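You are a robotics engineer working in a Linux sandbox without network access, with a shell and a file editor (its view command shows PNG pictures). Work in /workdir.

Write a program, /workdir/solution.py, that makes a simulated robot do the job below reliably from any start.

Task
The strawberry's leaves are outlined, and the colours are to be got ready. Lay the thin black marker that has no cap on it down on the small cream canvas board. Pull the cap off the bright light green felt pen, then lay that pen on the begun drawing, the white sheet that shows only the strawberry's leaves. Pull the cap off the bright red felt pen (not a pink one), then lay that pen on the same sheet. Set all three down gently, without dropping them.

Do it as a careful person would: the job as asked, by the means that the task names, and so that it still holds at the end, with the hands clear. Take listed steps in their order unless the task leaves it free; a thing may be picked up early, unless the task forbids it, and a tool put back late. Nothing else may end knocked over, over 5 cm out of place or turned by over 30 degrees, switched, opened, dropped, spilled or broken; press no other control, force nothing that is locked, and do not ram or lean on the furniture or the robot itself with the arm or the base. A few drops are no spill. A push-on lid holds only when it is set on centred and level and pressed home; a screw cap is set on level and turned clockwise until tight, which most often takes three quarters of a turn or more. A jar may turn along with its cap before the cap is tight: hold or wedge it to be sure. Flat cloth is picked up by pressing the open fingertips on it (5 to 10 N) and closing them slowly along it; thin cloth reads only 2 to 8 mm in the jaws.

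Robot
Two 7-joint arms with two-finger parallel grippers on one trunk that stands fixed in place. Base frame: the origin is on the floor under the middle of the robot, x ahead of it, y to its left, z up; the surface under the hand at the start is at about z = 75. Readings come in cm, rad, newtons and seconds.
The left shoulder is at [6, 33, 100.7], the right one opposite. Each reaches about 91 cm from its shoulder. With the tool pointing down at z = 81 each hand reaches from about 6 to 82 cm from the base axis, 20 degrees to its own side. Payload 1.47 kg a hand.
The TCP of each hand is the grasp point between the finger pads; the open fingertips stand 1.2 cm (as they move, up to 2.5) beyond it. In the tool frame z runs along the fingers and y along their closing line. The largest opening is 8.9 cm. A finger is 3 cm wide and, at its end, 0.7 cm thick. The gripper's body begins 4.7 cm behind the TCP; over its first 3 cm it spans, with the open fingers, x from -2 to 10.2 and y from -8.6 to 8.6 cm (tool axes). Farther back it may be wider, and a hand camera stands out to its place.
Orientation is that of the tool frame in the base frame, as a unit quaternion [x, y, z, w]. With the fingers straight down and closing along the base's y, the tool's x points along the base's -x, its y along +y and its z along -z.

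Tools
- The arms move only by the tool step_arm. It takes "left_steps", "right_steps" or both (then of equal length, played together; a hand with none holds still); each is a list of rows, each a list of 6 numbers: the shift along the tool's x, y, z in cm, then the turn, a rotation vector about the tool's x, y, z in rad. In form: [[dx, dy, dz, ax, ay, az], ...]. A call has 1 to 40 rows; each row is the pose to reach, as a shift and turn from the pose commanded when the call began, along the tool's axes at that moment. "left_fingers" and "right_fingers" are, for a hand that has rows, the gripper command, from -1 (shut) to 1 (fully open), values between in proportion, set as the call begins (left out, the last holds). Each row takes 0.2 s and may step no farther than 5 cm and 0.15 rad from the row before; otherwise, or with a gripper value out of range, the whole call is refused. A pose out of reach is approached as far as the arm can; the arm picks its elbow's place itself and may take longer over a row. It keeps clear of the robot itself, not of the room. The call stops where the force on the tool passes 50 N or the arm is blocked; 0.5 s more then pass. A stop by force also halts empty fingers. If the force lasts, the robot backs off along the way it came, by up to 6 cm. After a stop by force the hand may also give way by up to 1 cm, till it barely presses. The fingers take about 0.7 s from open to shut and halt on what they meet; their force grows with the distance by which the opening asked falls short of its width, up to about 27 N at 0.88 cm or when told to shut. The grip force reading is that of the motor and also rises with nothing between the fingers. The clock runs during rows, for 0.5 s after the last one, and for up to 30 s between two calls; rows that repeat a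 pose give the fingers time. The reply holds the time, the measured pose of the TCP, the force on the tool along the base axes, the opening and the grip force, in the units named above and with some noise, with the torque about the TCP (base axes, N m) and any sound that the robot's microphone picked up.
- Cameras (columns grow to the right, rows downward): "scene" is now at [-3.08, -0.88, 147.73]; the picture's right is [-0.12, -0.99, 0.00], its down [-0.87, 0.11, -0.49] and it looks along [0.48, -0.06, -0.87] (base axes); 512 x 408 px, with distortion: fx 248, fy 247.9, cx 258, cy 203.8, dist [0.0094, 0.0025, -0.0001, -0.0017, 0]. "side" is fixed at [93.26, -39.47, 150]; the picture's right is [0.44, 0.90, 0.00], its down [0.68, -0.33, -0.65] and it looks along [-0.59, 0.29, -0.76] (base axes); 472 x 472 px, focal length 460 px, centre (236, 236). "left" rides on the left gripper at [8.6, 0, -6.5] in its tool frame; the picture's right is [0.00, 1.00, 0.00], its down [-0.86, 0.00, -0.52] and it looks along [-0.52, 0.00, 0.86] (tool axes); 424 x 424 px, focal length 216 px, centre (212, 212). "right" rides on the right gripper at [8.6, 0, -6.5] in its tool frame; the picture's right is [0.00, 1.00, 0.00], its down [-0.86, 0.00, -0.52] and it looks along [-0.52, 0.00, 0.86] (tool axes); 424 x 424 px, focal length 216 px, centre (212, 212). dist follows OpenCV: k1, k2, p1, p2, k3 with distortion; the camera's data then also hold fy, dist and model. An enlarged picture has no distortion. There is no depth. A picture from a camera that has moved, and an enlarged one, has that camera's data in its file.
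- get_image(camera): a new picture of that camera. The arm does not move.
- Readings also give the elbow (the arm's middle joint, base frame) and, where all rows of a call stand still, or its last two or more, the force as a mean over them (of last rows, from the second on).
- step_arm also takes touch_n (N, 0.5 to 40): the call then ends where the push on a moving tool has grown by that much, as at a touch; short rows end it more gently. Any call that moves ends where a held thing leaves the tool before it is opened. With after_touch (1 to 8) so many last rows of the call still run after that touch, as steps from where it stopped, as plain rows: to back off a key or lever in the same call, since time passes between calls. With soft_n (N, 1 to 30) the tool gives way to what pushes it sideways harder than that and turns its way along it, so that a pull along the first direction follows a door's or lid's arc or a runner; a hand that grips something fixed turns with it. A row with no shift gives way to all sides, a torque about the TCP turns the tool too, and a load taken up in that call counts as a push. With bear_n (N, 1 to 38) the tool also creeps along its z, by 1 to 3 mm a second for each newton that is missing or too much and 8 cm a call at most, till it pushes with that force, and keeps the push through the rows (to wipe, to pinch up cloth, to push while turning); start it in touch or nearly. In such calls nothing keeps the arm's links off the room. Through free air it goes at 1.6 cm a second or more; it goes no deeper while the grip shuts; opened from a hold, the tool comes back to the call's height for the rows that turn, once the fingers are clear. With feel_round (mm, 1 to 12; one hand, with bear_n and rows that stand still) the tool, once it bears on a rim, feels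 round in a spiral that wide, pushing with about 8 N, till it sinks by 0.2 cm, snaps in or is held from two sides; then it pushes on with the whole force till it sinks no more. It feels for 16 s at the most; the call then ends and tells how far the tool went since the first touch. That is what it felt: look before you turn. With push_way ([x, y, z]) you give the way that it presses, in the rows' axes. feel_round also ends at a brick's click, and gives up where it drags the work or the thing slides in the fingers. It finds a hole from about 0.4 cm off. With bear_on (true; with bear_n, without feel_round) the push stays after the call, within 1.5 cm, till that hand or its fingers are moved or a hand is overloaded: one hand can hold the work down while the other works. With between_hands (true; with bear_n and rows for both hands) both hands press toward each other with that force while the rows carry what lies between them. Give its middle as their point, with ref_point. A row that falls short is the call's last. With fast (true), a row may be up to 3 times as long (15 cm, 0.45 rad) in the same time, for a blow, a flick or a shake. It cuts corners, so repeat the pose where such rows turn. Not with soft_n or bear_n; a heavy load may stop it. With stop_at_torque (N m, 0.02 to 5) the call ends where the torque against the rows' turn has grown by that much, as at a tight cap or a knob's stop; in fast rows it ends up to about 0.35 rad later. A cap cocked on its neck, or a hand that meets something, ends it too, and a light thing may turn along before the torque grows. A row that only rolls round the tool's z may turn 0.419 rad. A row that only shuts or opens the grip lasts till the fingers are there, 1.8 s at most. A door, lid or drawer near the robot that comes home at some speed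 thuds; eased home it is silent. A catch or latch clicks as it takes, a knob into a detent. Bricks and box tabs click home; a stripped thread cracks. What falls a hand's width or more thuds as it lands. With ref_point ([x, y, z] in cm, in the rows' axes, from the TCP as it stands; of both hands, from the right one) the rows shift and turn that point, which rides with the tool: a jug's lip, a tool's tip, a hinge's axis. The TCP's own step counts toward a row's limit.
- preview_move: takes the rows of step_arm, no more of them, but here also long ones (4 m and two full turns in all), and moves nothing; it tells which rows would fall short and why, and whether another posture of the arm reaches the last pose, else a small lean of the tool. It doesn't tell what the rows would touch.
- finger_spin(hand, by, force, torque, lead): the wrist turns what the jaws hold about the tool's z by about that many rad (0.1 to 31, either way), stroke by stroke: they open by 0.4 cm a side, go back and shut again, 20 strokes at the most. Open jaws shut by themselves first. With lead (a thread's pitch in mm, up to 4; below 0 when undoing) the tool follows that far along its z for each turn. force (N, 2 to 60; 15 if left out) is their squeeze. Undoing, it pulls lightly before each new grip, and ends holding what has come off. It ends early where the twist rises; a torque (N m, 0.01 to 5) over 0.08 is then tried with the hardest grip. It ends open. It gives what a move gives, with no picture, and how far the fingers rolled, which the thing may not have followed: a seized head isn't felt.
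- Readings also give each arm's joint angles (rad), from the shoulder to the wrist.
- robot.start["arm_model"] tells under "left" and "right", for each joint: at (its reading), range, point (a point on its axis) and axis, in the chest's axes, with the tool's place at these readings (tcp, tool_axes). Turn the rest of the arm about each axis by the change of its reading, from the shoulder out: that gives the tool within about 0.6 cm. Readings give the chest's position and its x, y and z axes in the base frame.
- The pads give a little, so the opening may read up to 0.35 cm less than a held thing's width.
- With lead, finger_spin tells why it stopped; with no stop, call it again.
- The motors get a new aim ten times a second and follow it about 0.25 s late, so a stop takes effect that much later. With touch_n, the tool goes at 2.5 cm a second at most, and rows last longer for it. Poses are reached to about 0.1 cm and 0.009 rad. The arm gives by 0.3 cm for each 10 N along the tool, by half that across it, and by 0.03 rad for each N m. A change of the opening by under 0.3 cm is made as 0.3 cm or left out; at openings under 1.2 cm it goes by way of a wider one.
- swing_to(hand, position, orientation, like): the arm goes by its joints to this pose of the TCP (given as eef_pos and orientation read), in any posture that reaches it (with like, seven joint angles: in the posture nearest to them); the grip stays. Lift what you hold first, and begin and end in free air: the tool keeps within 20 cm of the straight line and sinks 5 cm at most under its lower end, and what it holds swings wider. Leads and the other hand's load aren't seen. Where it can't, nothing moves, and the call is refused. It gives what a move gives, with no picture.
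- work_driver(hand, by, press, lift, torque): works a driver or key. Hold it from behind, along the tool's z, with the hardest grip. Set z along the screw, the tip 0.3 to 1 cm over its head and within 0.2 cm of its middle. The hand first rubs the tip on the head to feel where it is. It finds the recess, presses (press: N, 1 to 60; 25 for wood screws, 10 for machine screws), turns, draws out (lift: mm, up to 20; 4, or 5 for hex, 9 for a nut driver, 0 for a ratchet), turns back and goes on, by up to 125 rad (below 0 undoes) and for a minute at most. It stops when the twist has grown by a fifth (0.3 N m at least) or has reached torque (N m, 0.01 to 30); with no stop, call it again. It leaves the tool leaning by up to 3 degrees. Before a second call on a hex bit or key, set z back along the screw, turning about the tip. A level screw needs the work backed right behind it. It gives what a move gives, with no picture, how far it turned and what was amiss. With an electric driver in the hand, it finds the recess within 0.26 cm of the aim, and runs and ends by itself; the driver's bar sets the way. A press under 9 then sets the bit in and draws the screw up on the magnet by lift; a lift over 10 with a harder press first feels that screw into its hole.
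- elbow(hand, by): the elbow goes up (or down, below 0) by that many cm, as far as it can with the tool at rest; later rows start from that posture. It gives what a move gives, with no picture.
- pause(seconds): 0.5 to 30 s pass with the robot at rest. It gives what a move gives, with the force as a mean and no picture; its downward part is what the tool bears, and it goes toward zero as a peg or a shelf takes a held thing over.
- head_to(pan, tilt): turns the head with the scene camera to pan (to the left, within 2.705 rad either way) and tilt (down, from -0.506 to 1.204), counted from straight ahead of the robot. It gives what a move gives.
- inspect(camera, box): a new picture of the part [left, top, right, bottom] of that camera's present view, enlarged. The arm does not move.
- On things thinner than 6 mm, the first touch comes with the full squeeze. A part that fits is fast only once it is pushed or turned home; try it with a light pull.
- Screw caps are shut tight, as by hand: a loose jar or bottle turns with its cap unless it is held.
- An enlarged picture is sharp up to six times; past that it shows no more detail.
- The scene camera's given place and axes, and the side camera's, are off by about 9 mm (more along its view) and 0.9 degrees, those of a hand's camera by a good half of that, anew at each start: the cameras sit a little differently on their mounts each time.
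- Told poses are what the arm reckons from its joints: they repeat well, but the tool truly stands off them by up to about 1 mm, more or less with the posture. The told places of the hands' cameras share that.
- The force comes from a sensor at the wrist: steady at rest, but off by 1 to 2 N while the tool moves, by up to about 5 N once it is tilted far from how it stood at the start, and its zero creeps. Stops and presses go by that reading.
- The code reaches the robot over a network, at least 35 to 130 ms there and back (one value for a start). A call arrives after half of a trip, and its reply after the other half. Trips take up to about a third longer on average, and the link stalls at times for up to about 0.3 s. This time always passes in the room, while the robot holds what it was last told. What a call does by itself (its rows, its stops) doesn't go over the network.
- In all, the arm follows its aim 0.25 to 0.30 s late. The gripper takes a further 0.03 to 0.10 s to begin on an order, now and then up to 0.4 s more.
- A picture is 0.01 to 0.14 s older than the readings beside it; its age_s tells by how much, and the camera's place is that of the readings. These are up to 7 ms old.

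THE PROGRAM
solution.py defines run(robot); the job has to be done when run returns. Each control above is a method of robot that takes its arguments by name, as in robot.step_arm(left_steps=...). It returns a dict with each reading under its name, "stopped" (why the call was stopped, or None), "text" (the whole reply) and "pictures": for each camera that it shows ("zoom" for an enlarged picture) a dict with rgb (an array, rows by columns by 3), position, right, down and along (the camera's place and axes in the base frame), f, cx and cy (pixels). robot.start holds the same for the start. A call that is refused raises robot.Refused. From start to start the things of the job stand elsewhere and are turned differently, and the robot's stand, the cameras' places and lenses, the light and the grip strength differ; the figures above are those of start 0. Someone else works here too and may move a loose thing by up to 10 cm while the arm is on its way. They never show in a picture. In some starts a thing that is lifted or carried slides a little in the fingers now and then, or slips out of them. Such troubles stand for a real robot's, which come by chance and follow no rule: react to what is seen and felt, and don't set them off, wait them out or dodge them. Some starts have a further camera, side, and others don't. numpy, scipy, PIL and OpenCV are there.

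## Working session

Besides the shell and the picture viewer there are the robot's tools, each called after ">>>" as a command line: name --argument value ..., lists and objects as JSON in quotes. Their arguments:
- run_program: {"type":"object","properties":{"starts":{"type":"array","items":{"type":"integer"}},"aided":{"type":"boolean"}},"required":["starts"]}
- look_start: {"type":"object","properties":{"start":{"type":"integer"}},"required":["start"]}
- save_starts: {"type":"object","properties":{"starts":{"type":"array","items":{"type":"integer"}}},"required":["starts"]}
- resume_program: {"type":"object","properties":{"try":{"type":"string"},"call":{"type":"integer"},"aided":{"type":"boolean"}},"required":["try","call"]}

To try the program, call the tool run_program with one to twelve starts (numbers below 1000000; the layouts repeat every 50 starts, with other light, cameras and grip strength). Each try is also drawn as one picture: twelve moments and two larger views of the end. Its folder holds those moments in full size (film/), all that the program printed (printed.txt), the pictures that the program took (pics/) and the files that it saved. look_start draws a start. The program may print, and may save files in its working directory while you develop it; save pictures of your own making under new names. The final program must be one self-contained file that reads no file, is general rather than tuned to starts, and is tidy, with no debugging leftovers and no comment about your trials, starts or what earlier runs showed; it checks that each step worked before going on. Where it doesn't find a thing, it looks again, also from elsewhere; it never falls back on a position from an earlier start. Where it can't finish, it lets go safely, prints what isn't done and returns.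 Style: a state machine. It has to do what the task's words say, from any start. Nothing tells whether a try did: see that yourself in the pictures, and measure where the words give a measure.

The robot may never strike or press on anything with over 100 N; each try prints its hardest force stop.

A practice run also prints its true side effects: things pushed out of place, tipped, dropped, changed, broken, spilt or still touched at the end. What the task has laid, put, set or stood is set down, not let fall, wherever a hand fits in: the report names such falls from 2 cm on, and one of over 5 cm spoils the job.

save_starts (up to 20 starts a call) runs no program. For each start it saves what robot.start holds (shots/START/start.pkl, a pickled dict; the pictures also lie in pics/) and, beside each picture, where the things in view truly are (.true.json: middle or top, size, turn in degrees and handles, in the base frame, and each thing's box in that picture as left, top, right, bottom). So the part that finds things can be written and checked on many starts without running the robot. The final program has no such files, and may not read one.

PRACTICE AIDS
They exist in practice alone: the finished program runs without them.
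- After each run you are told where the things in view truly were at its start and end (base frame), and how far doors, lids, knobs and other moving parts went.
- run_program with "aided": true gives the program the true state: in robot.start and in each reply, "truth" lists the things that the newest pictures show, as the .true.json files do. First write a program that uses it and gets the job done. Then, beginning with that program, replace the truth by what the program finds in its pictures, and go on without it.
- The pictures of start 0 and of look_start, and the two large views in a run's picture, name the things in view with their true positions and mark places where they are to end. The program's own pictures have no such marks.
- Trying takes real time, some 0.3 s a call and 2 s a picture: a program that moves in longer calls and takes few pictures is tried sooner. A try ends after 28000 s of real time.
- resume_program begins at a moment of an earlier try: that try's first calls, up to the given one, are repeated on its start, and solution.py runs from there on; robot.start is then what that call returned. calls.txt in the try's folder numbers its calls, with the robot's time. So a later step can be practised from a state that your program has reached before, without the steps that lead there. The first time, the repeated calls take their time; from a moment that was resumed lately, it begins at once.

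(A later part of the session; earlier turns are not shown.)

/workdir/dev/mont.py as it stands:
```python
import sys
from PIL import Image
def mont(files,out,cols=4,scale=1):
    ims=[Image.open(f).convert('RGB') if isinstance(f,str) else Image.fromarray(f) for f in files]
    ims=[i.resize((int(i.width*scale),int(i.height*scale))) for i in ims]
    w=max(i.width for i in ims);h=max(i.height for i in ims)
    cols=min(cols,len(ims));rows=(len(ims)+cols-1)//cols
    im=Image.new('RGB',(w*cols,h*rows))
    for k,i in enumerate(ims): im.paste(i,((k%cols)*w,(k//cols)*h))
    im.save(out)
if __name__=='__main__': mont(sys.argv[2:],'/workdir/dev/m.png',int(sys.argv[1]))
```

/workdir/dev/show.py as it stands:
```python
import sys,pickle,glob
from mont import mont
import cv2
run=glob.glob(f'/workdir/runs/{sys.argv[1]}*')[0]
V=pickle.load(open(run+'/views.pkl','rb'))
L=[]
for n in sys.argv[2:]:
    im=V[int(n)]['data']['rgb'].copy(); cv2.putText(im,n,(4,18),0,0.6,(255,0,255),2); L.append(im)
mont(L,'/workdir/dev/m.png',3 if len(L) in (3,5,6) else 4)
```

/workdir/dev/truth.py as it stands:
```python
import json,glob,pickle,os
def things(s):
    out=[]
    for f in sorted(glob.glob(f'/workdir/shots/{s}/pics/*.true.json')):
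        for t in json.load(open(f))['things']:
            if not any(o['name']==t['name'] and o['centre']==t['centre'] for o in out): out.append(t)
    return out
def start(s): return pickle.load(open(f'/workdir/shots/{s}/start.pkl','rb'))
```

View /workdir/dev/m.png

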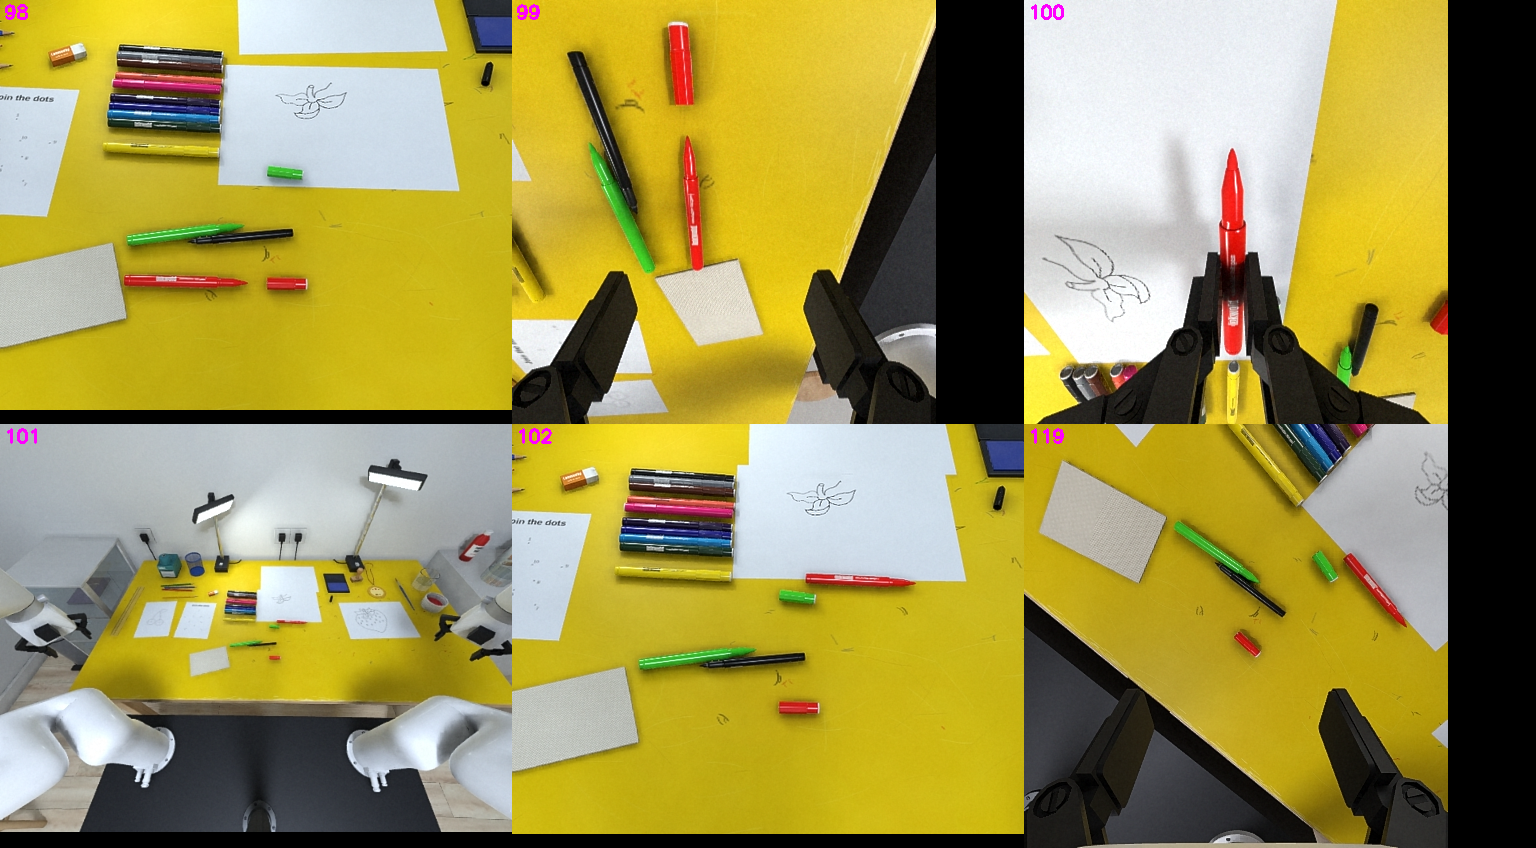

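```bash
cd /workdir/runs/005*; sed -n 318,456p printed.txt | cut -c1-200 | grep -v "^  pic.*flats"; grep -n "794\." calls.txt | cut -c1-400; ls film
```

```text
   491.7 step_ l n6 (42.14,11.31) h0.57 y90 l12 gap 1.29 F[-0.2, 0.2, 0.7] q[-1.7, -0.3, 2.2, 2.5, 0.8, 0.6, 1.4] ['stopped in row 2 (left hand): the force on the tool changed by as much as was asked;
   492.8 step_ l n1 (42.14,11.31) h0.57 y90 l12 gap 2.58 F[-0.2, -0.5, 0.0] q[-1.7, -0.3, 2.2, 2.5, 0.8, 0.6, 1.4] 
   494.3 step_ l n4 (42.11,11.28) h9.04 y90 l12 gap 2.58 F[-0.3, -0.8, -0.2] q[-1.5, 0.2, 2.0, 2.5, 0.0, 0.6, 2.0] 
   495.8 step_ l n1 (42.13,11.32) h9.03 y90 l12 gap 8.85 F[-0.1, -0.1, -0.3] q[-1.5, 0.2, 2.0, 2.5, 0.0, 0.7, 2.0] 
   499.8 step_ l n17 (32.29,59.17) h16.99 y45 l-0 gap 8.89 F[-0.5, -0.4, -0.2] q[-2.5, 0.9, 2.0, 2.4, -0.8, 1.4, 0.7] 
   504.9 step_ r n22 (32.27,-59.18) h17.14 y-45 l-0 gap 8.89 F[-0.5, 0.2, -0.3] q[-2.7, 0.7, 2.1, 2.4, -0.7, 1.3, 0.6] 
== survey green pen
  pic69 rod black marker None
  pic70 rod black marker (39.84,-1.42) a-89.1 L11.47 w1.15
  pic69 rod green pen (40.46,4.74) a-86.5 L13.43 w1.45
== uncap green pen
  preview left hand would fall short: row 13, 14, 15, 16, 17 (row 13: the arm would meet the other arm; short by 4.2 cm and 0.14 rad; another posture of the arm reaches the last pose)
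right hand would fall shor
  preview every row is in reach
   511.6 step_ l n19 (40.43,4.72) h9.00 y93 l-0 gap 8.85 F[-0.4, -0.4, 0.1] q[-1.5, -0.1, 2.1, 2.3, 0.1, 0.8, 2.2] 
  pic71 rod green pen (42.15,5.46) a-89.6 L14.67 w1.35
  capped True
   513.1 step_ l n1 (40.43,4.71) h9.02 y93 l-0 gap 3.57 F[-0.3, -0.4, 0.0] q[-1.5, -0.1, 2.1, 2.3, 0.1, 0.8, 2.2] 
   515.0 step_ l n5 (42.10,11.36) h2.21 y90 l12 gap 3.57 F[-0.4, -0.5, 0.1] q[-1.7, -0.2, 2.2, 2.5, 0.7, 0.5, 1.5] 
   516.1 step_ l n2 (42.07,11.31) h1.99 y90 l12 gap 3.57 F[0.3, -0.5, -0.3] q[-1.7, -0.2, 2.2, 2.5, 0.7, 0.5, 1.5] 
   518.8 step_ l n14 (42.12,11.24) h0.41 y90 l12 gap 3.57 F[0.0, -0.5, 0.2] q[-1.8, -0.2, 2.3, 2.5, 0.8, 0.5, 1.4] ['stopped in row 10 (left hand): the force on the tool changed by as much as was aske
   519.9 step_ l n7 (42.13,11.26) h0.41 y90 l12 gap 3.57 F[-0.1, -0.5, 0.6] q[-1.8, -0.2, 2.3, 2.5, 0.8, 0.5, 1.4] ['stopped in row 3 (left hand): the force on the tool changed by as much as was asked
   521.0 step_ l n2 (42.10,11.28) h0.68 y90 l12 gap 3.57 F[0.0, -0.5, -0.1] q[-1.8, -0.2, 2.3, 2.5, 0.8, 0.5, 1.4] 
   522.3 step_ l n1 (42.09,11.26) h0.67 y90 l12 gap 1.29 F[-0.1, -0.3, 0.0] q[-1.8, -0.2, 2.3, 2.5, 0.8, 0.5, 1.4] 
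   527.4 step_ r n22 (42.26,-0.38) h9.04 y-90 l12 gap 8.89 F[-0.8, 0.1, -0.3] q[-1.5, -0.2, 2.2, 2.2, 0.5, 0.7, 1.9] 
UNCAP: the free end of the green pen is not where it should be
== recover green pen
   528.7 step_ l n7 (42.11,11.26) h0.64 y90 l12 gap 1.29 F[0.0, -0.5, 0.3] q[-1.8, -0.2, 2.3, 2.5, 0.8, 0.5, 1.4] ['stopped in row 2 (left hand): the force on the tool changed by as much as was asked;
   529.8 step_ l n7 (42.11,11.27) h0.64 y90 l12 gap 1.29 F[-0.1, -0.2, 0.5] q[-1.8, -0.2, 2.3, 2.5, 0.8, 0.5, 1.4] ['stopped in row 2 (left hand): the force on the tool changed by as much as was asked
   530.9 step_ l n1 (42.10,11.27) h0.63 y90 l12 gap 2.58 F[-0.1, -0.4, -0.1] q[-1.8, -0.2, 2.3, 2.5, 0.8, 0.5, 1.4] 
   532.4 step_ l n4 (42.07,11.34) h8.94 y90 l12 gap 2.58 F[0.2, -0.4, 0.0] q[-1.6, 0.2, 2.1, 2.5, 0.1, 0.6, 2.0] 
   533.6 step_ l n1 (42.06,11.31) h8.93 y90 l12 gap 8.89 F[0.2, -0.5, -0.4] q[-1.6, 0.2, 2.1, 2.5, 0.1, 0.6, 2.0] 
   537.7 step_ l n17 (32.28,59.28) h16.89 y45 l-0 gap 8.89 F[-0.5, -0.3, 0.2] q[-2.6, 0.8, 2.0, 2.4, -0.8, 1.3, 0.6] 
   542.8 step_ r n22 (32.15,-59.13) h17.12 y-45 l0 gap 8.89 F[-0.7, 0.2, -0.4] q[-2.6, 0.8, 2.1, 2.4, -0.7, 1.3, 0.6] 
== survey green pen
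  pic74 rod black marker (39.88,-1.27) a90.0 L11.87 w1.15
  pic74 rod green pen (40.80,4.67) a-86.3 L13.33 w1.45
== uncap green pen
  preview left hand would fall short: row 13, 14, 15, 16, 17 (row 13: the arm would meet the other arm; short by 4.4 cm and 0.14 rad; another posture of the arm reaches the last pose)
right hand would fall shor
  preview every row is in reach
   549.6 step_ l n20 (40.70,4.75) h8.93 y94 l-0 gap 8.89 F[-0.5, -0.1, 0.1] q[-1.6, -0.1, 2.3, 2.3, 0.1, 0.8, 2.2] 
  pic75 rod green pen (42.78,6.24) a-86.6 L12.93 w1.25
  capped False
  capped False
== survey green pen
   554.5 step_ l n20 (32.27,59.29) h16.87 y45 l0 gap 8.89 F[-0.2, 0.0, -0.1] q[-2.6, 0.8, 2.0, 2.4, -0.8, 1.3, 0.6] 
  pic77 rod black marker (39.89,-1.27) a89.8 L11.87 w1.15
  pic77 rod green pen (40.81,4.67) a-86.3 L13.33 w1.45
== pick_up green pen
   561.3 step_ l n23 (40.56,4.57) h9.11 y-86 l0 gap 8.89 F[-0.2, -0.6, -0.2] q[-0.7, 0.7, 1.5, 2.2, -0.8, 1.1, -0.2] 
  pic78 rod green pen (42.99,5.88) a-86.6 L13.37 w1.25
   562.9 step_ l n1 (40.57,4.60) h9.12 y-86 l-0 gap 3.57 F[-0.2, -0.1, -0.4] q[-0.7, 0.7, 1.5, 2.2, -0.8, 1.1, -0.2] 
   564.5 step_ l n4 (43.04,5.89) h2.21 y-87 l0 gap 3.57 F[-0.7, -0.4, 0.0] q[-0.6, 0.8, 1.3, 2.2, -1.0, 1.0, -0.2] 
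   565.5 step_ l n2 (43.04,5.88) h1.95 y-87 l0 gap 3.57 F[0.1, -0.4, 0.1] q[-0.6, 0.8, 1.3, 2.2, -1.0, 1.0, -0.2] 
   568.6 step_ l n14 (43.06,5.84) h-0.01 y-87 l0 gap 3.57 F[-0.1, -0.3, 0.7] q[-0.6, 0.8, 1.2, 2.2, -1.0, 0.9, -0.2] ['stopped in row 12 (left hand): the force on the tool changed by as much as was as
   569.7 step_ l n2 (42.96,5.98) h0.19 y-87 l0 gap 3.57 F[-0.1, 0.0, 0.3] q[-0.6, 0.8, 1.2, 2.2, -1.0, 0.9, -0.2] 
   575.4 step_ l n1 (42.97,5.98) h0.19 y-87 l0 gap 2.13 F[0.0, 0.1, 0.1] q[-0.6, 0.8, 1.2, 2.2, -1.0, 0.9, -0.2] 
PICK_UP: the green pen is not in the left hand
== recover green pen
   576.5 step_ l n1 (42.97,5.98) h0.19 y-87 l0 gap 3.5 F[0.0, -0.1, -0.2] q[-0.6, 0.8, 1.2, 2.2, -1.0, 0.9, -0.2] 
   577.9 step_ l n4 (43.00,5.92) h9.01 y-87 l-0 gap 3.5 F[0.3, -0.2, -0.2] q[-0.7, 0.7, 1.5, 2.2, -0.8, 1.1, -0.3] 
   579.4 step_ l n1 (42.97,5.91) h8.98 y-87 l0 gap 8.89 F[0.1, -0.2, -0.1] q[-0.7, 0.7, 1.5, 2.2, -0.8, 1.1, -0.3] 
   584.7 step_ l n23 (32.37,59.26) h16.96 y45 l-0 gap 8.89 F[-0.2, -0.1, -0.1] q[-2.6, 0.8, 2.0, 2.4, -0.7, 1.3, 0.6] 
== survey green pen
  pic80 rod black marker (39.76,-1.32) a89.9 L11.87 w1.15
  pic80 rod green pen (40.94,4.64) a-85.1 L13.33 w1.45
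== pick_up green pen
   591.6 step_ l n23 (40.69,4.63) h9.06 y-85 l0 gap 8.89 F[0.0, 0.0, 0.3] q[-0.7, 0.7, 1.5, 2.2, -0.8, 1.0, -0.2] 
  pic81 rod green pen (43.20,5.91) a-85.1 L13.38 w1.30
   593.1 step_ l n1 (40.68,4.63) h9.06 y-86 l-0 gap 3.57 F[0.1, -0.1, 0.0] q[-0.7, 0.7, 1.5, 2.2, -0.8, 1.0, -0.2] 
   594.6 step_ l n4 (43.25,5.81) h2.15 y-86 l0 gap 3.57 F[-0.3, -0.1, 0.2] q[-0.6, 0.7, 1.3, 2.2, -0.9, 0.9, -0.2] 
   595.7 step_ l n2 (43.26,5.85) h1.94 y-86 l-0 gap 3.57 F[-0.2, -0.2, 0.4] q[-0.6, 0.7, 1.2, 2.2, -0.9, 0.9, -0.2] 
   598.0 step_ l n14 (43.31,5.91) h0.71 y-86 l0 gap 3.57 F[0.0, -0.1, 0.6] q[-0.5, 0.7, 1.2, 2.2, -1.0, 0.9, -0.2] ['stopped in row 8 (left hand): the force on the tool changed by as much as was asked
   599.9 step_ l n8 (43.29,5.85) h-0.01 y-86 l-0 gap 3.57 F[-0.2, -0.5, 0.8] q[-0.5, 0.8, 1.2, 2.2, -1.0, 0.9, -0.2] ['stopped in row 6 (left hand): the force on the tool changed by as much as was ask
   601.0 step_ l n2 (43.15,5.93) h0.23 y-86 l-0 gap 3.57 F[-0.1, -0.5, 0.4] q[-0.5, 0.7, 1.2, 2.2, -1.0, 0.9, -0.2] 
   606.7 step_ l n1 (43.16,5.93) h0.22 y-86 l-0 gap 2.09 F[-0.1, -0.4, 0.2] q[-0.5, 0.7, 1.2, 2.2, -1.0, 0.9, -0.2] 
PICK_UP: the green pen is not in the left hand
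== recover green pen
   607.7 step_ l n1 (43.16,5.93) h0.22 y-86 l-0 gap 3.34 F[-0.2, -0.6, 0.3] q[-0.5, 0.7, 1.2, 2.2, -1.0, 0.9, -0.2] 
   609.2 step_ l n4 (43.10,5.95) h9.00 y-86 l-0 gap 3.34 F[0.0, -0.1, 0.4] q[-0.7, 0.6, 1.5, 2.2, -0.8, 1.0, -0.3] 
   610.5 step_ l n1 (43.11,5.93) h8.96 y-86 l-0 gap 8.85 F[0.2, -0.4, -0.3] q[-0.7, 0.6, 1.5, 2.2, -0.8, 1.0, -0.3] 
   615.8 step_ l n23 (32.27,59.22) h16.90 y45 l-0 gap 8.85 F[-0.3, -0.7, 0.0] q[-2.6, 0.8, 2.1, 2.4, -0.7, 1.3, 0.6] 
== survey green pen
  pic83 rod black marker (40.74,-1.60) a-87.2 L11.97 w1.10
  pic83 rod green pen (41.43,4.69) a-84.0 L13.33 w1.45
== pick_up green pen
   622.5 step_ l n23 (41.43,4.75) h8.97 y-84 l0 gap 8.85 F[-0.1, -0.2, 0.2] q[-0.7, 0.6, 1.5, 2.2, -0.7, 1.0, -0.3] 
  pic84 rod green pen (43.71,5.96) a-84.2 L13.32 w1.25
   624.1 step_ l n1 (41.33,4.75) h8.93 y-84 l0 gap 3.61 F[-0.5, -0.5, 0.4] q[-0.7, 0.6, 1.5, 2.2, -0.7, 1.0, -0.3] 
   625.6 step_ l n4 (43.61,6.02) h2.12 y-84 l-0 gap 3.61 F[-0.5, -0.7, -0.1] q[-0.5, 0.7, 1.2, 2.2, -0.9, 0.9, -0.2] 
   626.8 step_ l n2 (43.65,6.01) h2.01 y-84 l-0 gap 3.61 F[0.1, -0.2, 0.2] q[-0.5, 0.7, 1.2, 2.2, -0.9, 0.9, -0.2] 
   629.9 step_ l n14 (43.65,5.98) h-0.03 y-84 l-0 gap 3.61 F[0.1, -0.5, 0.5] q[-0.5, 0.7, 1.1, 2.2, -0.9, 0.8, -0.2] ['stopped in row 12 (left hand): the force on the tool changed by as much as was as
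   631.0 step_ l n2 (43.76,5.91) h0.22 y-84 l-0 gap 3.61 F[-0.1, -0.6, 0.0] q[-0.5, 0.7, 1.1, 2.2, -0.9, 0.8, -0.2] 
   636.6 step_ l n1 (43.76,5.91) h0.21 y-84 l-0 gap 2.13 F[-0.3, -0.7, -0.1] q[-0.5, 0.7, 1.1, 2.2, -0.9, 0.8, -0.2] 
PICK_UP: the green pen is not in the left hand
== recover green pen
   637.8 step_ l n1 (43.76,5.91) h0.22 y-84 l-0 gap 3.46 F[-0.3, -0.4, -0.2] q[-0.5, 0.7, 1.1, 2.2, -0.9, 0.8, -0.2] 
   639.3 step_ l n4 (43.66,5.92) h9.02 y-84 l-0 gap 3.46 F[0.0, -0.2, -0.1] q[-0.7, 0.6, 1.4, 2.2, -0.7, 1.0, -0.3] 
   640.6 step_ l n1 (43.68,5.95) h9.02 y-84 l-0 gap 8.89 F[-0.1, -0.5, -0.1] q[-0.7, 0.6, 1.4, 2.2, -0.7, 1.0, -0.3] 
   645.9 step_ l n23 (32.38,59.18) h16.95 y45 l0 gap 8.89 F[-0.1, -1.1, 0.2] q[-2.7, 0.7, 2.1, 2.4, -0.6, 1.2, 0.5] 
== survey green pen
  pic86 rod black marker (41.42,-1.60) a-85.7 L11.97 w1.10
  pic86 rod green pen (41.93,4.78) a-82.5 L13.23 w1.45
== pick_up green pen
   653.0 step_ l n23 (41.80,4.79) h9.04 y-83 l0 gap 8.89 F[-0.1, -0.3, 0.1] q[-0.7, 0.5, 1.4, 2.2, -0.6, 0.9, -0.3] 
  pic87 rod green pen (44.25,6.04) a-82.8 L13.38 w1.30
   654.5 step_ l n1 (41.76,4.79) h9.03 y-83 l-0 gap 3.61 F[-0.2, -0.5, -0.1] q[-0.7, 0.5, 1.4, 2.2, -0.6, 0.9, -0.3] 
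   656.0 step_ l n4 (44.05,5.97) h2.24 y-83 l0 gap 3.61 F[-0.3, -1.0, 0.6] q[-0.5, 0.6, 1.1, 2.2, -0.8, 0.8, -0.3] 
   657.1 step_ l n2 (44.06,5.97) h2.03 y-83 l0 gap 3.61 F[-0.6, -0.7, -0.1] q[-0.5, 0.6, 1.1, 2.2, -0.8, 0.8, -0.3] 
   660.2 step_ l n14 (44.08,6.06) h-0.00 y-83 l0 gap 3.61 F[0.3, -0.5, 0.7] q[-0.4, 0.7, 1.1, 2.2, -0.9, 0.8, -0.2] ['stopped in row 12 (left hand): the force on the tool changed by as much as was ask
   661.3 step_ l n2 (44.20,5.95) h0.18 y-83 l0 gap 3.61 F[-0.4, -0.4, 0.3] q[-0.4, 0.7, 1.1, 2.2, -0.9, 0.8, -0.2] 
   667.1 step_ l n1 (44.20,5.96) h0.19 y-83 l0 gap 2.09 F[-0.4, -0.5, -0.1] q[-0.4, 0.7, 1.1, 2.2, -0.9, 0.8, -0.2] 
PICK_UP: the green pen is not in the left hand
== recover green pen
   668.1 step_ l n1 (44.20,5.96) h0.18 y-83 l0 gap 3.31 F[-0.4, -0.2, 0.3] q[-0.4, 0.7, 1.1, 2.2, -0.9, 0.8, -0.2] 
   669.6 step_ l n4 (44.16,6.00) h8.95 y-83 l0 gap 3.31 F[0.2, -0.9, -0.3] q[-0.7, 0.5, 1.4, 2.2, -0.6, 1.0, -0.4] 
   670.9 step_ l n1 (44.16,6.01) h8.95 y-83 l0 gap 8.89 F[0.0, -0.5, 0.0] q[-0.7, 0.5, 1.4, 2.2, -0.6, 1.0, -0.4] 
   676.2 step_ l n23 (32.32,59.12) h16.96 y45 l0 gap 8.89 F[0.0, -0.8, -0.2] q[-2.7, 0.7, 2.1, 2.4, -0.6, 1.2, 0.5] 
== survey green pen
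  pic89 rod black marker (41.83,-1.56) a-84.9 L11.97 w1.10
  pic89 rod green pen (42.27,4.82) a-81.3 L13.28 w1.45
  pic89 rod red pen (33.41,-22.90) a-0.6 L14.06 w1.15
== uncap red pen
447:447 794.3 s step_arm
00_0s.png
01_55s.png
02_108s.png
03_156s.png
04_236s.png
05_327s.png
06_433s.png
07_505s.png
08_585s.png
09_646s.png
10_809s.png
11_881s.png
```

```bash
cd /workdir/dev; python3 -c "
from truth import *
for s in (0,1,2,3):
    for t in things(s):
        if s==2 or any(k in t['name'] for k in ('drawing','board')): print(s,{k:v for k,v in t.items() if k!='box'})
" | cut -c1-260; head -c 1500 /workdir/runs/005*/calls.txt
```

```text
0 {'name': 'canvas board', 'centre': [32.7, 6.8, 75.2], 'size': [15.0, 10.0, 0.4], 'yaw': 68.0, 'tilt': 0, 'foot_top_z': [75.0, 75.4]}
0 {'name': 'begun strawberry drawing', 'centre': [67.1, -12.6, 75.0], 'corners': [[77.2, -27.7, 75.0], [78.0, 2.0, 75.0], [57.0, 2.5, 75.0], [56.3, -27.1, 75.0]], 'top_z': 75.0, 'own_corners': [[57.0, 2.5, 75.0], [56.3, -27.1, 75.0], [77.2, -27.7, 75.0], [78.0
1 {'name': 'canvas board', 'centre': [35.9, 31.4, 75.2], 'size': [15.0, 10.0, 0.4], 'yaw': -82.0, 'tilt': 0, 'foot_top_z': [75.0, 75.4]}
1 {'name': 'begun strawberry drawing', 'centre': [62.1, -7.6, 75.0], 'corners': [[72.2, -22.7, 75.0], [73.0, 7.0, 75.0], [52.0, 7.5, 75.0], [51.2, -22.2, 75.0]], 'top_z': 75.0, 'own_corners': [[52.0, 7.5, 75.0], [51.2, -22.2, 75.0], [72.2, -22.7, 75.0], [73.0,
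2 {'name': 'fine marker', 'centre': [65.4, -17.6, 75.5], 'size': [1.0, 1.0, 12.4], 'yaw': 142.0, 'tilt': 90, 'foot_top_z': [75.0, 76.0]}
2 {'name': 'canvas board', 'centre': [37.0, 19.1, 75.2], 'size': [15.0, 10.0, 0.4], 'yaw': 107.0, 'tilt': 0, 'foot_top_z': [75.0, 75.4]}
2 {'name': 'lime felt pen', 'centre': [36.0, -12.0, 75.6], 'size': [1.3, 1.3, 13.9], 'yaw': -90.0, 'tilt': 90, 'foot_top_z': [75.0, 76.3]}
2 {'name': 'begun strawberry drawing', 'centre': [62.1, -12.6, 75.0], 'corners': [[72.2, -27.7, 75.0], [73.0, 2.0, 75.0], [52.0, 2.5, 75.0], [51.2, -27.2, 75.0]], 'top_z': 75.0, 'own_corners': [[52.0, 2.5, 75.0], [51.2, -27.2, 75.0], [72.2, -27.7, 75.0], [73.0
2 {'name': 'felt pen', 'centre': [36.0, -22.0, 75.6], 'size': [1.3, 1.3, 13.9], 'yaw': -90.0, 'tilt': 90, 'foot_top_z': [75.0, 76.3]}
2 {'name': 'felt pen cap', 'centre': [30.3, -22.0, 75.6], 'size': [1.3, 1.3, 4.4], 'yaw': -90.0, 'tilt': 90, 'foot_top_z': [75.0, 76.3]}
2 {'name': 'lime felt pen cap', 'centre': [30.3, -12.0, 75.6], 'size': [1.3, 1.3, 4.4], 'yaw': -90.0, 'tilt': 90, 'foot_top_z': [75.0, 76.3]}
2 {'name': 'felt pen cap', 'centre': [56.8, 4.7, 75.6], 'size': [1.3, 1.3, 4.4], 'yaw': -3.0, 'tilt': 90, 'foot_top_z': [75.0, 76.3]}
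2 {'name': 'felt pen', 'centre': [57.1, 10.5, 75.6], 'size': [1.3, 1.3, 13.9], 'yaw': -3.0, 'tilt': 90, 'foot_top_z': [75.0, 76.3]}
2 {'name': 'forest felt pen cap', 'centre': [60.8, 4.6, 75.6], 'size': [1.3, 1.3, 4.4], 'yaw': -4.0, 'tilt': 90, 'foot_top_z': [74.7, 76.6]}
2 {'name': 'sky felt pen cap', 'centre': [62.2, 4.8, 75.6], 'size': [1.3, 1.3, 4.4], 'yaw': -4.0, 'tilt': 90, 'foot_top_z': [75.0, 76.3]}
2 {'name': 'forest felt pen', 'centre': [61.2, 10.3, 75.6], 'size': [1.3, 1.3, 13.9], 'yaw': -4.0, 'tilt': 90, 'foot_top_z': [74.7, 76.6]}
2 {'name': 'navy felt pen cap', 'centre': [63.5, 4.7, 75.6], 'size': [1.3, 1.3, 4.4], 'yaw': 86.0, 'tilt': 90, 'foot_top_z': [75.0, 76.3]}
2 {'name': 'sky felt pen', 'centre': [62.6, 10.5, 75.6], 'size': [1.3, 1.3, 13.9], 'yaw': -4.0, 'tilt': 90, 'foot_top_z': [75.0, 76.3]}
2 {'name': 'navy felt pen', 'centre': [64.0, 10.5, 75.6], 'size': [1.3, 1.3, 13.9], 'yaw': 86.0, 'tilt': 90, 'foot_top_z': [75.0, 76.3]}
2 {'name': 'felt pen cap', 'centre': [65.1, 4.7, 75.6], 'size': [1.3, 1.3, 4.4], 'yaw': -4.0, 'tilt': 90, 'foot_top_z': [75.0, 76.3]}
3 {'name': 'canvas board', 'centre': [38.6, 12.8, 75.2], 'size': [15.0, 10.0, 0.4], 'yaw': 29.0, 'tilt': 0, 'foot_top_z': [75.0, 75.4]}
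3 {'name': 'begun strawberry drawing', 'centre': [62.1, -2.6, 75.0], 'corners': [[72.2, -17.7, 75.0], [73.0, 12.0, 75.0], [52.0, 12.5, 75.0], [51.2, -17.2, 75.0]], 'top_z': 75.0, 'own_corners': [[52.0, 12.5, 75.0], [51.2, -17.2, 75.0], [72.2, -17.7, 75.0], [73
3 {'name': 'cardboard medal', 'centre': [76.4, -48.0, 75.2], 'size': [9.0, 9.9, 0.5], 'yaw': -90.0, 'tilt': 0, 'foot_top_z': [74.9, 75.4]}
1 1.3 s head_to
2 6.8 s swing_to
3 11.5 s step_arm
4 16.2 s step_arm
5 19.9 s swing_to
6 20.1 s get_image
7 20.3 s inspect
8 25.2 s step_arm
9 25.3 s get_image
10 26.7 s step_arm
11 28.3 s step_arm
12 29.4 s step_arm
13 32.4 s step_arm
14 33.5 s step_arm
15 34.8 s step_arm
16 36.1 s step_arm
17 39.5 s step_arm
18 39.7 s get_image
19 40.8 s step_arm
20 41.9 s step_arm
21 45.1 s step_arm
22 46.2 s step_arm
23 47.7 s step_arm
24 49.2 s step_arm
25 54.9 s step_arm
26 55.1 s get_image
27 55.2 s inspect
28 61.3 s step_arm
29 61.4 s get_image
30 63.2 s step_arm
31 64.7 s step_arm
32 65.8 s step_arm
33 68.9 s step_arm
34 70.0 s step_arm
35 71.0 s step_arm
36 72.3 s step_arm
37 73.4 s step_arm
38 73.6 s get_image
39 74.7 s step_arm
40 75.8 s step_arm
41 78.8 s step_arm
42 80.0 s step_arm
43 81.5 s step_arm
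44 82.7 s step_arm
45 88.2 s step_arm
46 88.4 s get_image
47 88.5 s inspect
48 94.7 s step_arm
49 94.8 s get_image
50 96.2 s step_arm
51 97.7 s step_arm
52 98.8 s step_arm
53 101.8 s step_arm
54 102.9 s step_arm
55 104.0 s step_arm
56 105.3 s step_arm
57 106.8 s step_arm
58 106.9 s get_image
59 108.0 s step_arm
60 109.1 s step_arm
61 112.1 s step_arm
62 113.2 s step_arm
63 114.7 s step_arm
64 116.6 s step_arm
65 122.2 s step_arm
66 122.4 s get_image
67 122.5 s inspect
68 128.7 s step_arm
69 128.8 s get_image
70 130.2 s step_arm
71 131.8 s step_arm
72 132.8 s step_arm
73 135.8 s step_arm
74 137.1 s step_arm
75 138.4 s step_arm
76 139.7 s step_arm
77 140.8 s step_arm
78 140.9 s get_im
```

```bash
cd /workdir/runs/005*; sed -n 272,318p printed.txt | cut -c1-180 | grep -v "^  pic.*flats"; sed -n 456,520p printed.txt | cut -c1-180 | grep -v "^  pic.*flats"; cd /workdir/dev; python3 show.py 005 61 62 63 64 65 66 67 69
```

```text
   428.7 step_ l n1 (42.12,5.68) h0.23 y89 l12 gap 1.29 F[-0.2, -0.3, -0.1] q[-0.5, 0.5, 1.0, 2.4, -0.5, 0.4, 2.5] 
   433.2 step_ r n19 (42.07,-6.58) h9.10 y-90 l12 gap 8.89 F[-0.7, -0.1, -0.7] q[-1.8, 0.0, 2.4, 2.4, 0.3, 0.7, 1.9] 
   434.7 step_ r n1 (42.07,-6.59) h9.12 y-90 l12 gap 3.57 F[-0.5, -0.2, -0.4] q[-1.8, 0.0, 2.4, 2.4, 0.3, 0.7, 1.9] 
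   436.1 step_ r n4 (42.14,-5.71) h2.29 y-90 l12 gap 3.57 F[-0.8, -0.1, -0.2] q[-1.8, -0.2, 2.4, 2.4, 0.7, 0.5, 1.6] 
   437.2 step_ r n2 (42.13,-5.70) h2.07 y-90 l12 gap 3.57 F[-0.9, -0.1, 0.1] q[-1.8, -0.2, 2.4, 2.4, 0.7, 0.5, 1.6] 
   440.4 step_ r n14 (42.19,-5.70) h-0.02 y-90 l12 gap 3.57 F[-0.9, -0.4, 0.3] q[-1.9, -0.3, 2.5, 2.4, 0.8, 0.5, 1.6] ['stopped in row 13 (right hand): the force on the tool change
   441.5 step_ r n2 (41.95,-5.69) h0.15 y-90 l12 gap 3.57 F[-0.5, -0.1, 0.0] q[-1.9, -0.3, 2.5, 2.4, 0.7, 0.5, 1.6] 
   442.8 step_ r n1 (41.97,-5.70) h0.15 y-90 l12 gap 1.29 F[0.4, -0.2, -0.2] q[-1.9, -0.3, 2.5, 2.4, 0.7, 0.5, 1.6] 
   447.9 step_ l n22 (42.20,11.15) h0.23 y89 l12 gap 1.29 F[0.2, -0.1, 0.1] q[-0.7, 0.4, 1.1, 2.5, -0.4, 0.4, 2.3] ['heard: pop']
   449.0 step_ r n1 (41.95,-5.70) h0.18 y-90 l12 gap 2.58 F[-0.6, 0.2, -0.3] q[-1.9, -0.3, 2.5, 2.4, 0.7, 0.5, 1.6] 
   450.5 step_ r n4 (41.95,-5.73) h9.06 y-90 l12 gap 2.58 F[-0.7, 0.0, -0.2] q[-1.7, -0.0, 2.3, 2.4, 0.3, 0.7, 1.9] 
   451.5 step_ l n1 (42.20,11.15) h0.23 y89 l12 gap 2.55 F[-0.2, -0.5, 0.0] q[-0.7, 0.4, 1.1, 2.5, -0.4, 0.4, 2.3] 
   453.0 step_ l n4 (42.17,11.16) h9.02 y89 l12 gap 2.55 F[-0.1, -0.1, -0.3] q[-1.3, 0.4, 1.8, 2.5, -0.3, 0.7, 2.2] 
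   454.5 step_ r n1 (41.90,-5.74) h9.02 y-90 l12 gap 8.89 F[-0.5, 0.1, -0.4] q[-1.7, -0.0, 2.3, 2.4, 0.3, 0.7, 1.9] 
   459.0 step_ r n19 (31.88,-59.15) h16.96 y-45 l-0 gap 8.89 F[-0.9, 0.2, 0.1] q[-2.7, 0.7, 2.1, 2.4, -0.7, 1.2, 0.6] 
   460.5 step_ l n1 (42.20,11.19) h9.08 y89 l12 gap 8.89 F[-0.2, -0.3, -0.4] q[-1.3, 0.4, 1.8, 2.5, -0.3, 0.7, 2.2] 
   461.8 step_ l n3 (42.19,5.07) h9.04 y89 l0 gap 8.89 F[-0.2, -0.1, -0.4] q[-0.5, 0.3, 1.2, 2.2, -0.3, 0.8, 2.5] 
  pic62 rod green pen (42.09,5.57) a89.2 L14.61 w1.30
  capped True
UNCAP: the cap is still on the green pen
== recover green pen
   466.9 step_ l n20 (32.37,59.15) h16.99 y45 l0 gap 8.89 F[-0.7, -0.6, -0.1] q[-2.5, 0.9, 2.0, 2.3, -0.8, 1.4, 0.7] 
== survey green pen
  pic64 rod black marker None
  pic65 rod black marker (39.81,-1.34) a-89.6 L11.57 w1.15
  pic64 rod green pen (40.50,4.79) a-87.0 L13.38 w1.50
== uncap green pen
  preview left hand would fall short: row 13, 14, 15, 16, 17 (row 13: the arm would meet the other arm; short by 4.6 cm and 0.14 rad; another posture of the arm reaches the last po
right hand would fall shor
  preview every row is in reach
   473.7 step_ l n19 (40.48,4.75) h9.05 y93 l-0 gap 8.89 F[-0.3, 0.0, -0.3] q[-1.3, -0.2, 1.9, 2.3, 0.2, 0.8, 2.1] 
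  pic66 rod green pen (42.15,5.43) a89.9 L14.77 w1.30
  capped True
   475.2 step_ l n1 (40.50,4.78) h9.05 y93 l-0 gap 3.61 F[-0.2, -0.7, 0.1] q[-1.3, -0.2, 1.9, 2.3, 0.2, 0.8, 2.1] 
   476.9 step_ l n5 (42.22,11.31) h2.21 y90 l12 gap 3.61 F[0.2, -0.3, 0.0] q[-1.6, -0.2, 2.1, 2.5, 0.7, 0.6, 1.5] 
   478.1 step_ l n2 (42.18,11.28) h1.99 y90 l12 gap 3.61 F[-0.1, -0.5, -0.8] q[-1.6, -0.2, 2.1, 2.5, 0.7, 0.6, 1.5] 
   480.8 step_ l n14 (42.25,11.32) h0.41 y90 l12 gap 3.61 F[-0.6, -0.1, 0.6] q[-1.7, -0.3, 2.2, 2.5, 0.8, 0.6, 1.4] ['stopped in row 10 (left hand): the force on the tool changed b
   481.9 step_ l n7 (42.25,11.32) h0.41 y90 l12 gap 3.61 F[-0.5, -0.8, 0.6] q[-1.7, -0.3, 2.2, 2.5, 0.8, 0.6, 1.4] ['stopped in row 2 (left hand): the force on the tool changed by 
   483.0 step_ l n2 (42.12,11.31) h0.63 y90 l12 gap 3.61 F[0.2, -0.2, -0.3] q[-1.7, -0.3, 2.2, 2.5, 0.8, 0.6, 1.4] 
   484.3 step_ l n1 (42.13,11.32) h0.62 y90 l12 gap 1.29 F[0.2, -0.3, -0.3] q[-1.7, -0.3, 2.2, 2.5, 0.8, 0.6, 1.4] 
   489.4 step_ r n22 (42.18,-0.47) h8.99 y-90 l12 gap 8.89 F[-0.5, -0.2, -0.3] q[-1.6, -0.2, 2.2, 2.3, 0.5, 0.7, 1.9] 
UNCAP: the free end of the green pen is not where it should be
== recover green pen
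   490.6 step_ l n7 (42.15,11.31) h0.57 y90 l12 gap 1.29 F[-0.3, -0.1, 0.4] q[-1.7, -0.3, 2.2, 2.5, 0.8, 0.6, 1.4] ['stopped in row 2 (left hand): the force on the tool changed by 
   491.7 step_ l n6 (42.14,11.31) h0.57 y90 l12 gap 1.29 F[-0.2, 0.2, 0.7] q[-1.7, -0.3, 2.2, 2.5, 0.8, 0.6, 1.4] ['stopped in row 2 (left hand): the force on the tool changed by a
== uncap red pen
  preview left hand would fall short: row 14, 15, 16, 17 (row 14: joint 7 at its end (1 is at the shoulder); short by 2.2 cm and 0.803 rad; another posture of the arm reaches the l
  preview left hand would fall short: row 6, 7, 8, 9, 10, 11, 12, 13, 14, 15, 16, 17 (row 6: joint 7 at its end (1 is at the shoulder); short by 2.2 cm and 0.803 rad; another postu
== pick_up red pen
   681.9 step_ r n13 (33.44,-22.81) h9.08 y-1 l0 gap 8.89 F[-0.4, -0.1, -0.1] q[-2.0, 0.6, 2.3, 2.8, -0.6, 0.9, 0.8] 
  pic90 rod red pen (35.65,-22.00) a0.1 L14.28 w1.15
   683.5 step_ r n1 (33.47,-22.85) h9.09 y-1 l0 gap 3.57 F[-0.4, -0.1, -0.4] q[-2.0, 0.6, 2.3, 2.8, -0.6, 0.9, 0.8] 
   685.0 step_ r n4 (35.75,-22.00) h2.35 y-0 l0 gap 3.57 F[-0.4, -0.1, -0.6] q[-1.8, 0.3, 2.1, 2.8, -0.5, 0.6, 0.7] 
   686.1 step_ r n2 (35.65,-21.96) h2.10 y0 l0 gap 3.57 F[-0.4, 0.1, -0.4] q[-1.8, 0.3, 2.1, 2.8, -0.5, 0.6, 0.7] 
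   689.3 step_ r n14 (35.65,-21.92) h-0.01 y0 l0 gap 3.57 F[-0.4, -0.1, 0.3] q[-1.7, 0.2, 2.0, 2.8, -0.3, 0.4, 0.6] ['stopped in row 13 (right hand): the force on the tool changed 
   690.4 step_ r n2 (35.67,-22.08) h0.16 y0 l0 gap 3.57 F[-0.6, 0.1, -0.3] q[-1.7, 0.2, 2.0, 2.8, -0.4, 0.5, 0.6] 
   691.6 step_ r n1 (35.67,-22.08) h0.16 y0 l0 gap 1.29 F[-0.6, -0.1, -0.2] q[-1.7, 0.2, 2.0, 2.8, -0.4, 0.5, 0.6] 
   692.9 step_ r n3 (35.70,-22.04) h2.96 y0 l0 gap 1.29 F[-0.6, 0.0, -0.4] q[-1.8, 0.3, 2.1, 2.8, -0.5, 0.6, 0.7] 
== carry red pen
   696.8 step_ r n16 (38.05,0.01) h2.96 y90 l0 gap 1.29 F[-0.1, 0.3, -0.2] q[-1.5, -0.4, 2.3, 2.3, 0.4, 0.7, -1.1] 
   698.0 step_ r n2 (38.07,-0.01) h2.98 y90 l0 gap 1.29 F[-0.2, 0.3, -0.1] q[-1.5, -0.4, 2.3, 2.3, 0.4, 0.7, -1.1] 
== set_down red pen
   699.1 step_ r n2 (38.09,-0.01) h2.13 y90 l0 gap 1.29 F[-0.6, 0.2, -0.3] q[-1.5, -0.4, 2.3, 2.3, 0.5, 0.7, -1.1] 
   702.2 step_ r n14 (38.08,-0.05) h0.20 y90 l0 gap 1.29 F[-0.6, 0.1, 0.0] q[-1.6, -0.4, 2.4, 2.3, 0.5, 0.6, -1.1] ['stopped in row 12 (right hand): the force on the tool changed b
   703.2 step_ r n1 (38.07,-0.05) h0.20 y90 l0 gap 2.55 F[-0.4, 0.2, -0.4] q[-1.6, -0.4, 2.4, 2.3, 0.5, 0.6, -1.1] 
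   704.7 step_ r n4 (38.10,-0.08) h9.02 y90 l0 gap 2.55 F[-0.6, 0.1, 0.0] q[-1.4, -0.2, 2.2, 2.2, 0.2, 0.8, -0.9] 
== survey red pen
   706.0 step_ r n1 (38.11,-0.08) h8.99 y90 l0 gap 8.85 F[-0.6, 0.1, -0.4] q[-1.4, -0.2, 2.2, 2.2, 0.2, 0.8, -0.9] 
   711.5 step_ r n24 (32.06,-59.18) h17.04 y-45 l0 gap 8.85 F[-0.4, 0.4, -0.3] q[-2.8, 0.6, 2.1, 2.4, -0.6, 1.2, 0.5] 
  pic93 rod black marker (41.83,-1.56) a-84.9 L11.97 w1.10
  pic93 rod green pen (42.27,4.82) a-81.3 L13.28 w1.45
  pic93 rod red pen (36.02,-1.34) a89.3 L14.32 w1.25
== uncap red pen
  preview left hand would fall short: row 15, 16, 17 (row 15: the arm would meet the other arm; short by 5.1 cm and 0.157 rad; another posture of the arm reaches the last pose)
right hand would fall short: row 
  preview right hand would fall short: row 14, 15, 16, 17 (row 14: the arm would meet the other arm; short by 9.3 cm and 0.279 rad; another posture of the arm reaches the last pose
  preview every row is in reach
   718.6 step_ l n22 (35.76,-1.39) h9.13 y89 l-0 gap 8.89 F[0.0, -0.8, 0.0] q[-1.7, -0.1, 2.5, 2.2, 0.1, 0.8, 2.3] 
  pic94 rod red pen (38.00,-0.10) a89.4 L14.36 w1.15
  capped True
   720.2 step_ l n1 (35.74,-1.39) h9.13 y89 l-0 gap 3.61 F[0.0, -0.4, 0.0] q[-1.7, -0.1, 2.5, 2.2, 0.1, 0.8, 2.3] 
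   722.0 step_ l n6 (38.14,5.54) h2.17 y89 l12 gap 3.61 F[0.1, -0.6, 0.3] q[-1.9, -0.1, 2.6, 2.5, 0.5, 0.5, 1.8] 
   723.1 step_ l n2 (38.09,5.49) h1.95 y89 l12 gap 3.61 F[-0.2, -0.8, 0.1] q[-1.9, -0.1, 2.6, 2.5, 0.6, 0.5, 1.7] 
   726.2 step_ l n14 (38.06,5.50) h0.05 y89 l12 gap 3.61 F[-0.2, -0.8, 1.0] q[-1.9, -0.2, 2.6, 2.5, 0.7, 0.4, 1.6] ['stopped in row 12 (left hand): the force on the tool changed by
   727.3 step_ l n2 (38.07,5.62) h0.27 y89 l12 gap 3.61 F[0.1, -0.5, 0.0] q[-1.9, -0.2, 2.6, 2.5, 0.7, 0.4, 1.6] 
   728.6 step_ l n1 (38.05,5.63) h0.27 y89 l12 gap 1.33 F[0.3, -0.8, 0.0] q[-1.9, -0.2, 2.6, 2.5, 0.7, 0.4, 1.6] 
   732.9 step_ r n18 (37.70,-5.71) h9.13 y-90 l12 gap 8.85 F[-1.3, 0.8, 0.2] q[-2.0, 0.1, 2.7, 2.5, 0.2, 0.6, 2.1] 
   734.3 step_ r n1 (37.69,-5.73) h9.16 y-90 l12 gap 3.65 F[-0.6, 0.2, 0.1] q[-2.0, 0.1, 2.7, 2.5, 0.2, 0.6, 2.1] 
   736.0 step_ r n4 (37.93,-5.74) h2.23 y-90 l12 gap 3.65 F[-0.6, 0.0, 0.1] q[-2.0, -0.1, 2.6, 2.5, 0.5, 0.4, 1.8] 
   737.1 step_ r n2 (37.95,-5.74) h2.02 y-90 l12 gap 3.65 F[-0.8, 0.1, 0.0] q[-2.0, -0.1, 2.6, 2.5, 0.5, 0.4, 1.8] 
   740.2 step_ r n14 (37.99,-5.70) h0.00 y-90 l12 gap 3.65 F[-0.9, 0.3, 0.1] q[-1.9, -0.2, 2.6, 2.5, 0.7, 0.4, 1.7] ['stopped in row 13 (right hand): the force on the tool changed 
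   741.4 step_ r n2 (37.87,-5.71) h0.19 y-90 l12 gap 3.65 F[-0.7, 0.0, -0.1] q[-1.9, -0.2, 2.6, 2.5, 0.7, 0.4, 1.7] 
   742.7 step_ r n1 (37.90,-5.71) h0.20 y-90 l12 gap 1.29 F[0.0, 0.0, -0.3] q[-1.9, -0.2, 2.6, 2.5, 0.7, 0.4, 1.7] 
   747.8 step_ l n22 (38.16,11.12) h0.26 y89 l12 gap 1.29 F[0.1, -0.9, -0.1] q[-1.9, -0.1, 2.5, 2.6, 0.6, 0.4, 1.5] ['heard: pop']
   748.9 step_ r n1 (37.89,-5.75) h0.24 y-90 l12 gap 2.58 F[-0.7, 0.4, -0.3] q[-1.9, -0.2, 2.6, 2.5, 0.7, 0.4, 1.7] 
   750.4 step_ r n4 (37.88,-5.73) h9.04 y-90 l12 gap 2.58 F[-0.6, 0.2, 0.2] q[-1.8, 0.1, 2.4, 2.5, 0.1, 0.6, 2.1] 
   751.5 step_ l n1 (38.15,11.11) h0.26 y89 l12 gap 2.58 F[0.2, -1.0, 0.1] q[-1.9, -0.1, 2.5, 2.6, 0.6, 0.4, 1.5] 
   753.1 step_ l n4 (38.24,11.21) h9.02 y89 l12 gap 2.58 F[0.6, -1.1, 0.2] q[-2.0, 0.2, 2.5, 2.6, 0.1, 0.6, 2.0] 
   754.4 step_ r n1 (37.93,-5.77) h9.01 y-90 l12 gap 8.89 F[-0.8, 0.2, -0.1] q[-1.8, 0.1, 2.4, 2.5, 0.1, 0.6, 2.1] 
   758.9 step_ r n18 (32.22,-59.23) h16.81 y-45 l0 gap 8.89 F[-0.9, 0.1, -0.6] q[-2.7, 0.7, 2.1, 2.4, -0.6, 1.2, 0.5] 
   760.4 step_ l n1 (38.21,11.21) h8.99 y89 l12 gap 8.89 F[0.1, -0.7, 0.2] q[-2.0, 0.2, 2.5, 2.6, 0.1, 0.6, 2.0] 
   761.6 step_ l n3 (37.92,5.37) h8.97 y89 l0 gap 8.89 F[-0.2, -0.5, 0.4] q[-1.9, 0.0, 2.6, 2.4, -0.0, 0.8, 2.3] 
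  pic96 rod red pen (37.98,6.25) a88.7 L12.71 w1.15
  capped False
== survey red pen
   766.5 step_ l n19 (32.49,59.17) h16.66 y45 l0 gap 8.89 F[0.4, -0.8, 0.1] q[-2.6, 0.7, 2.0, 2.4, -0.7, 1.2, 0.6] 
```

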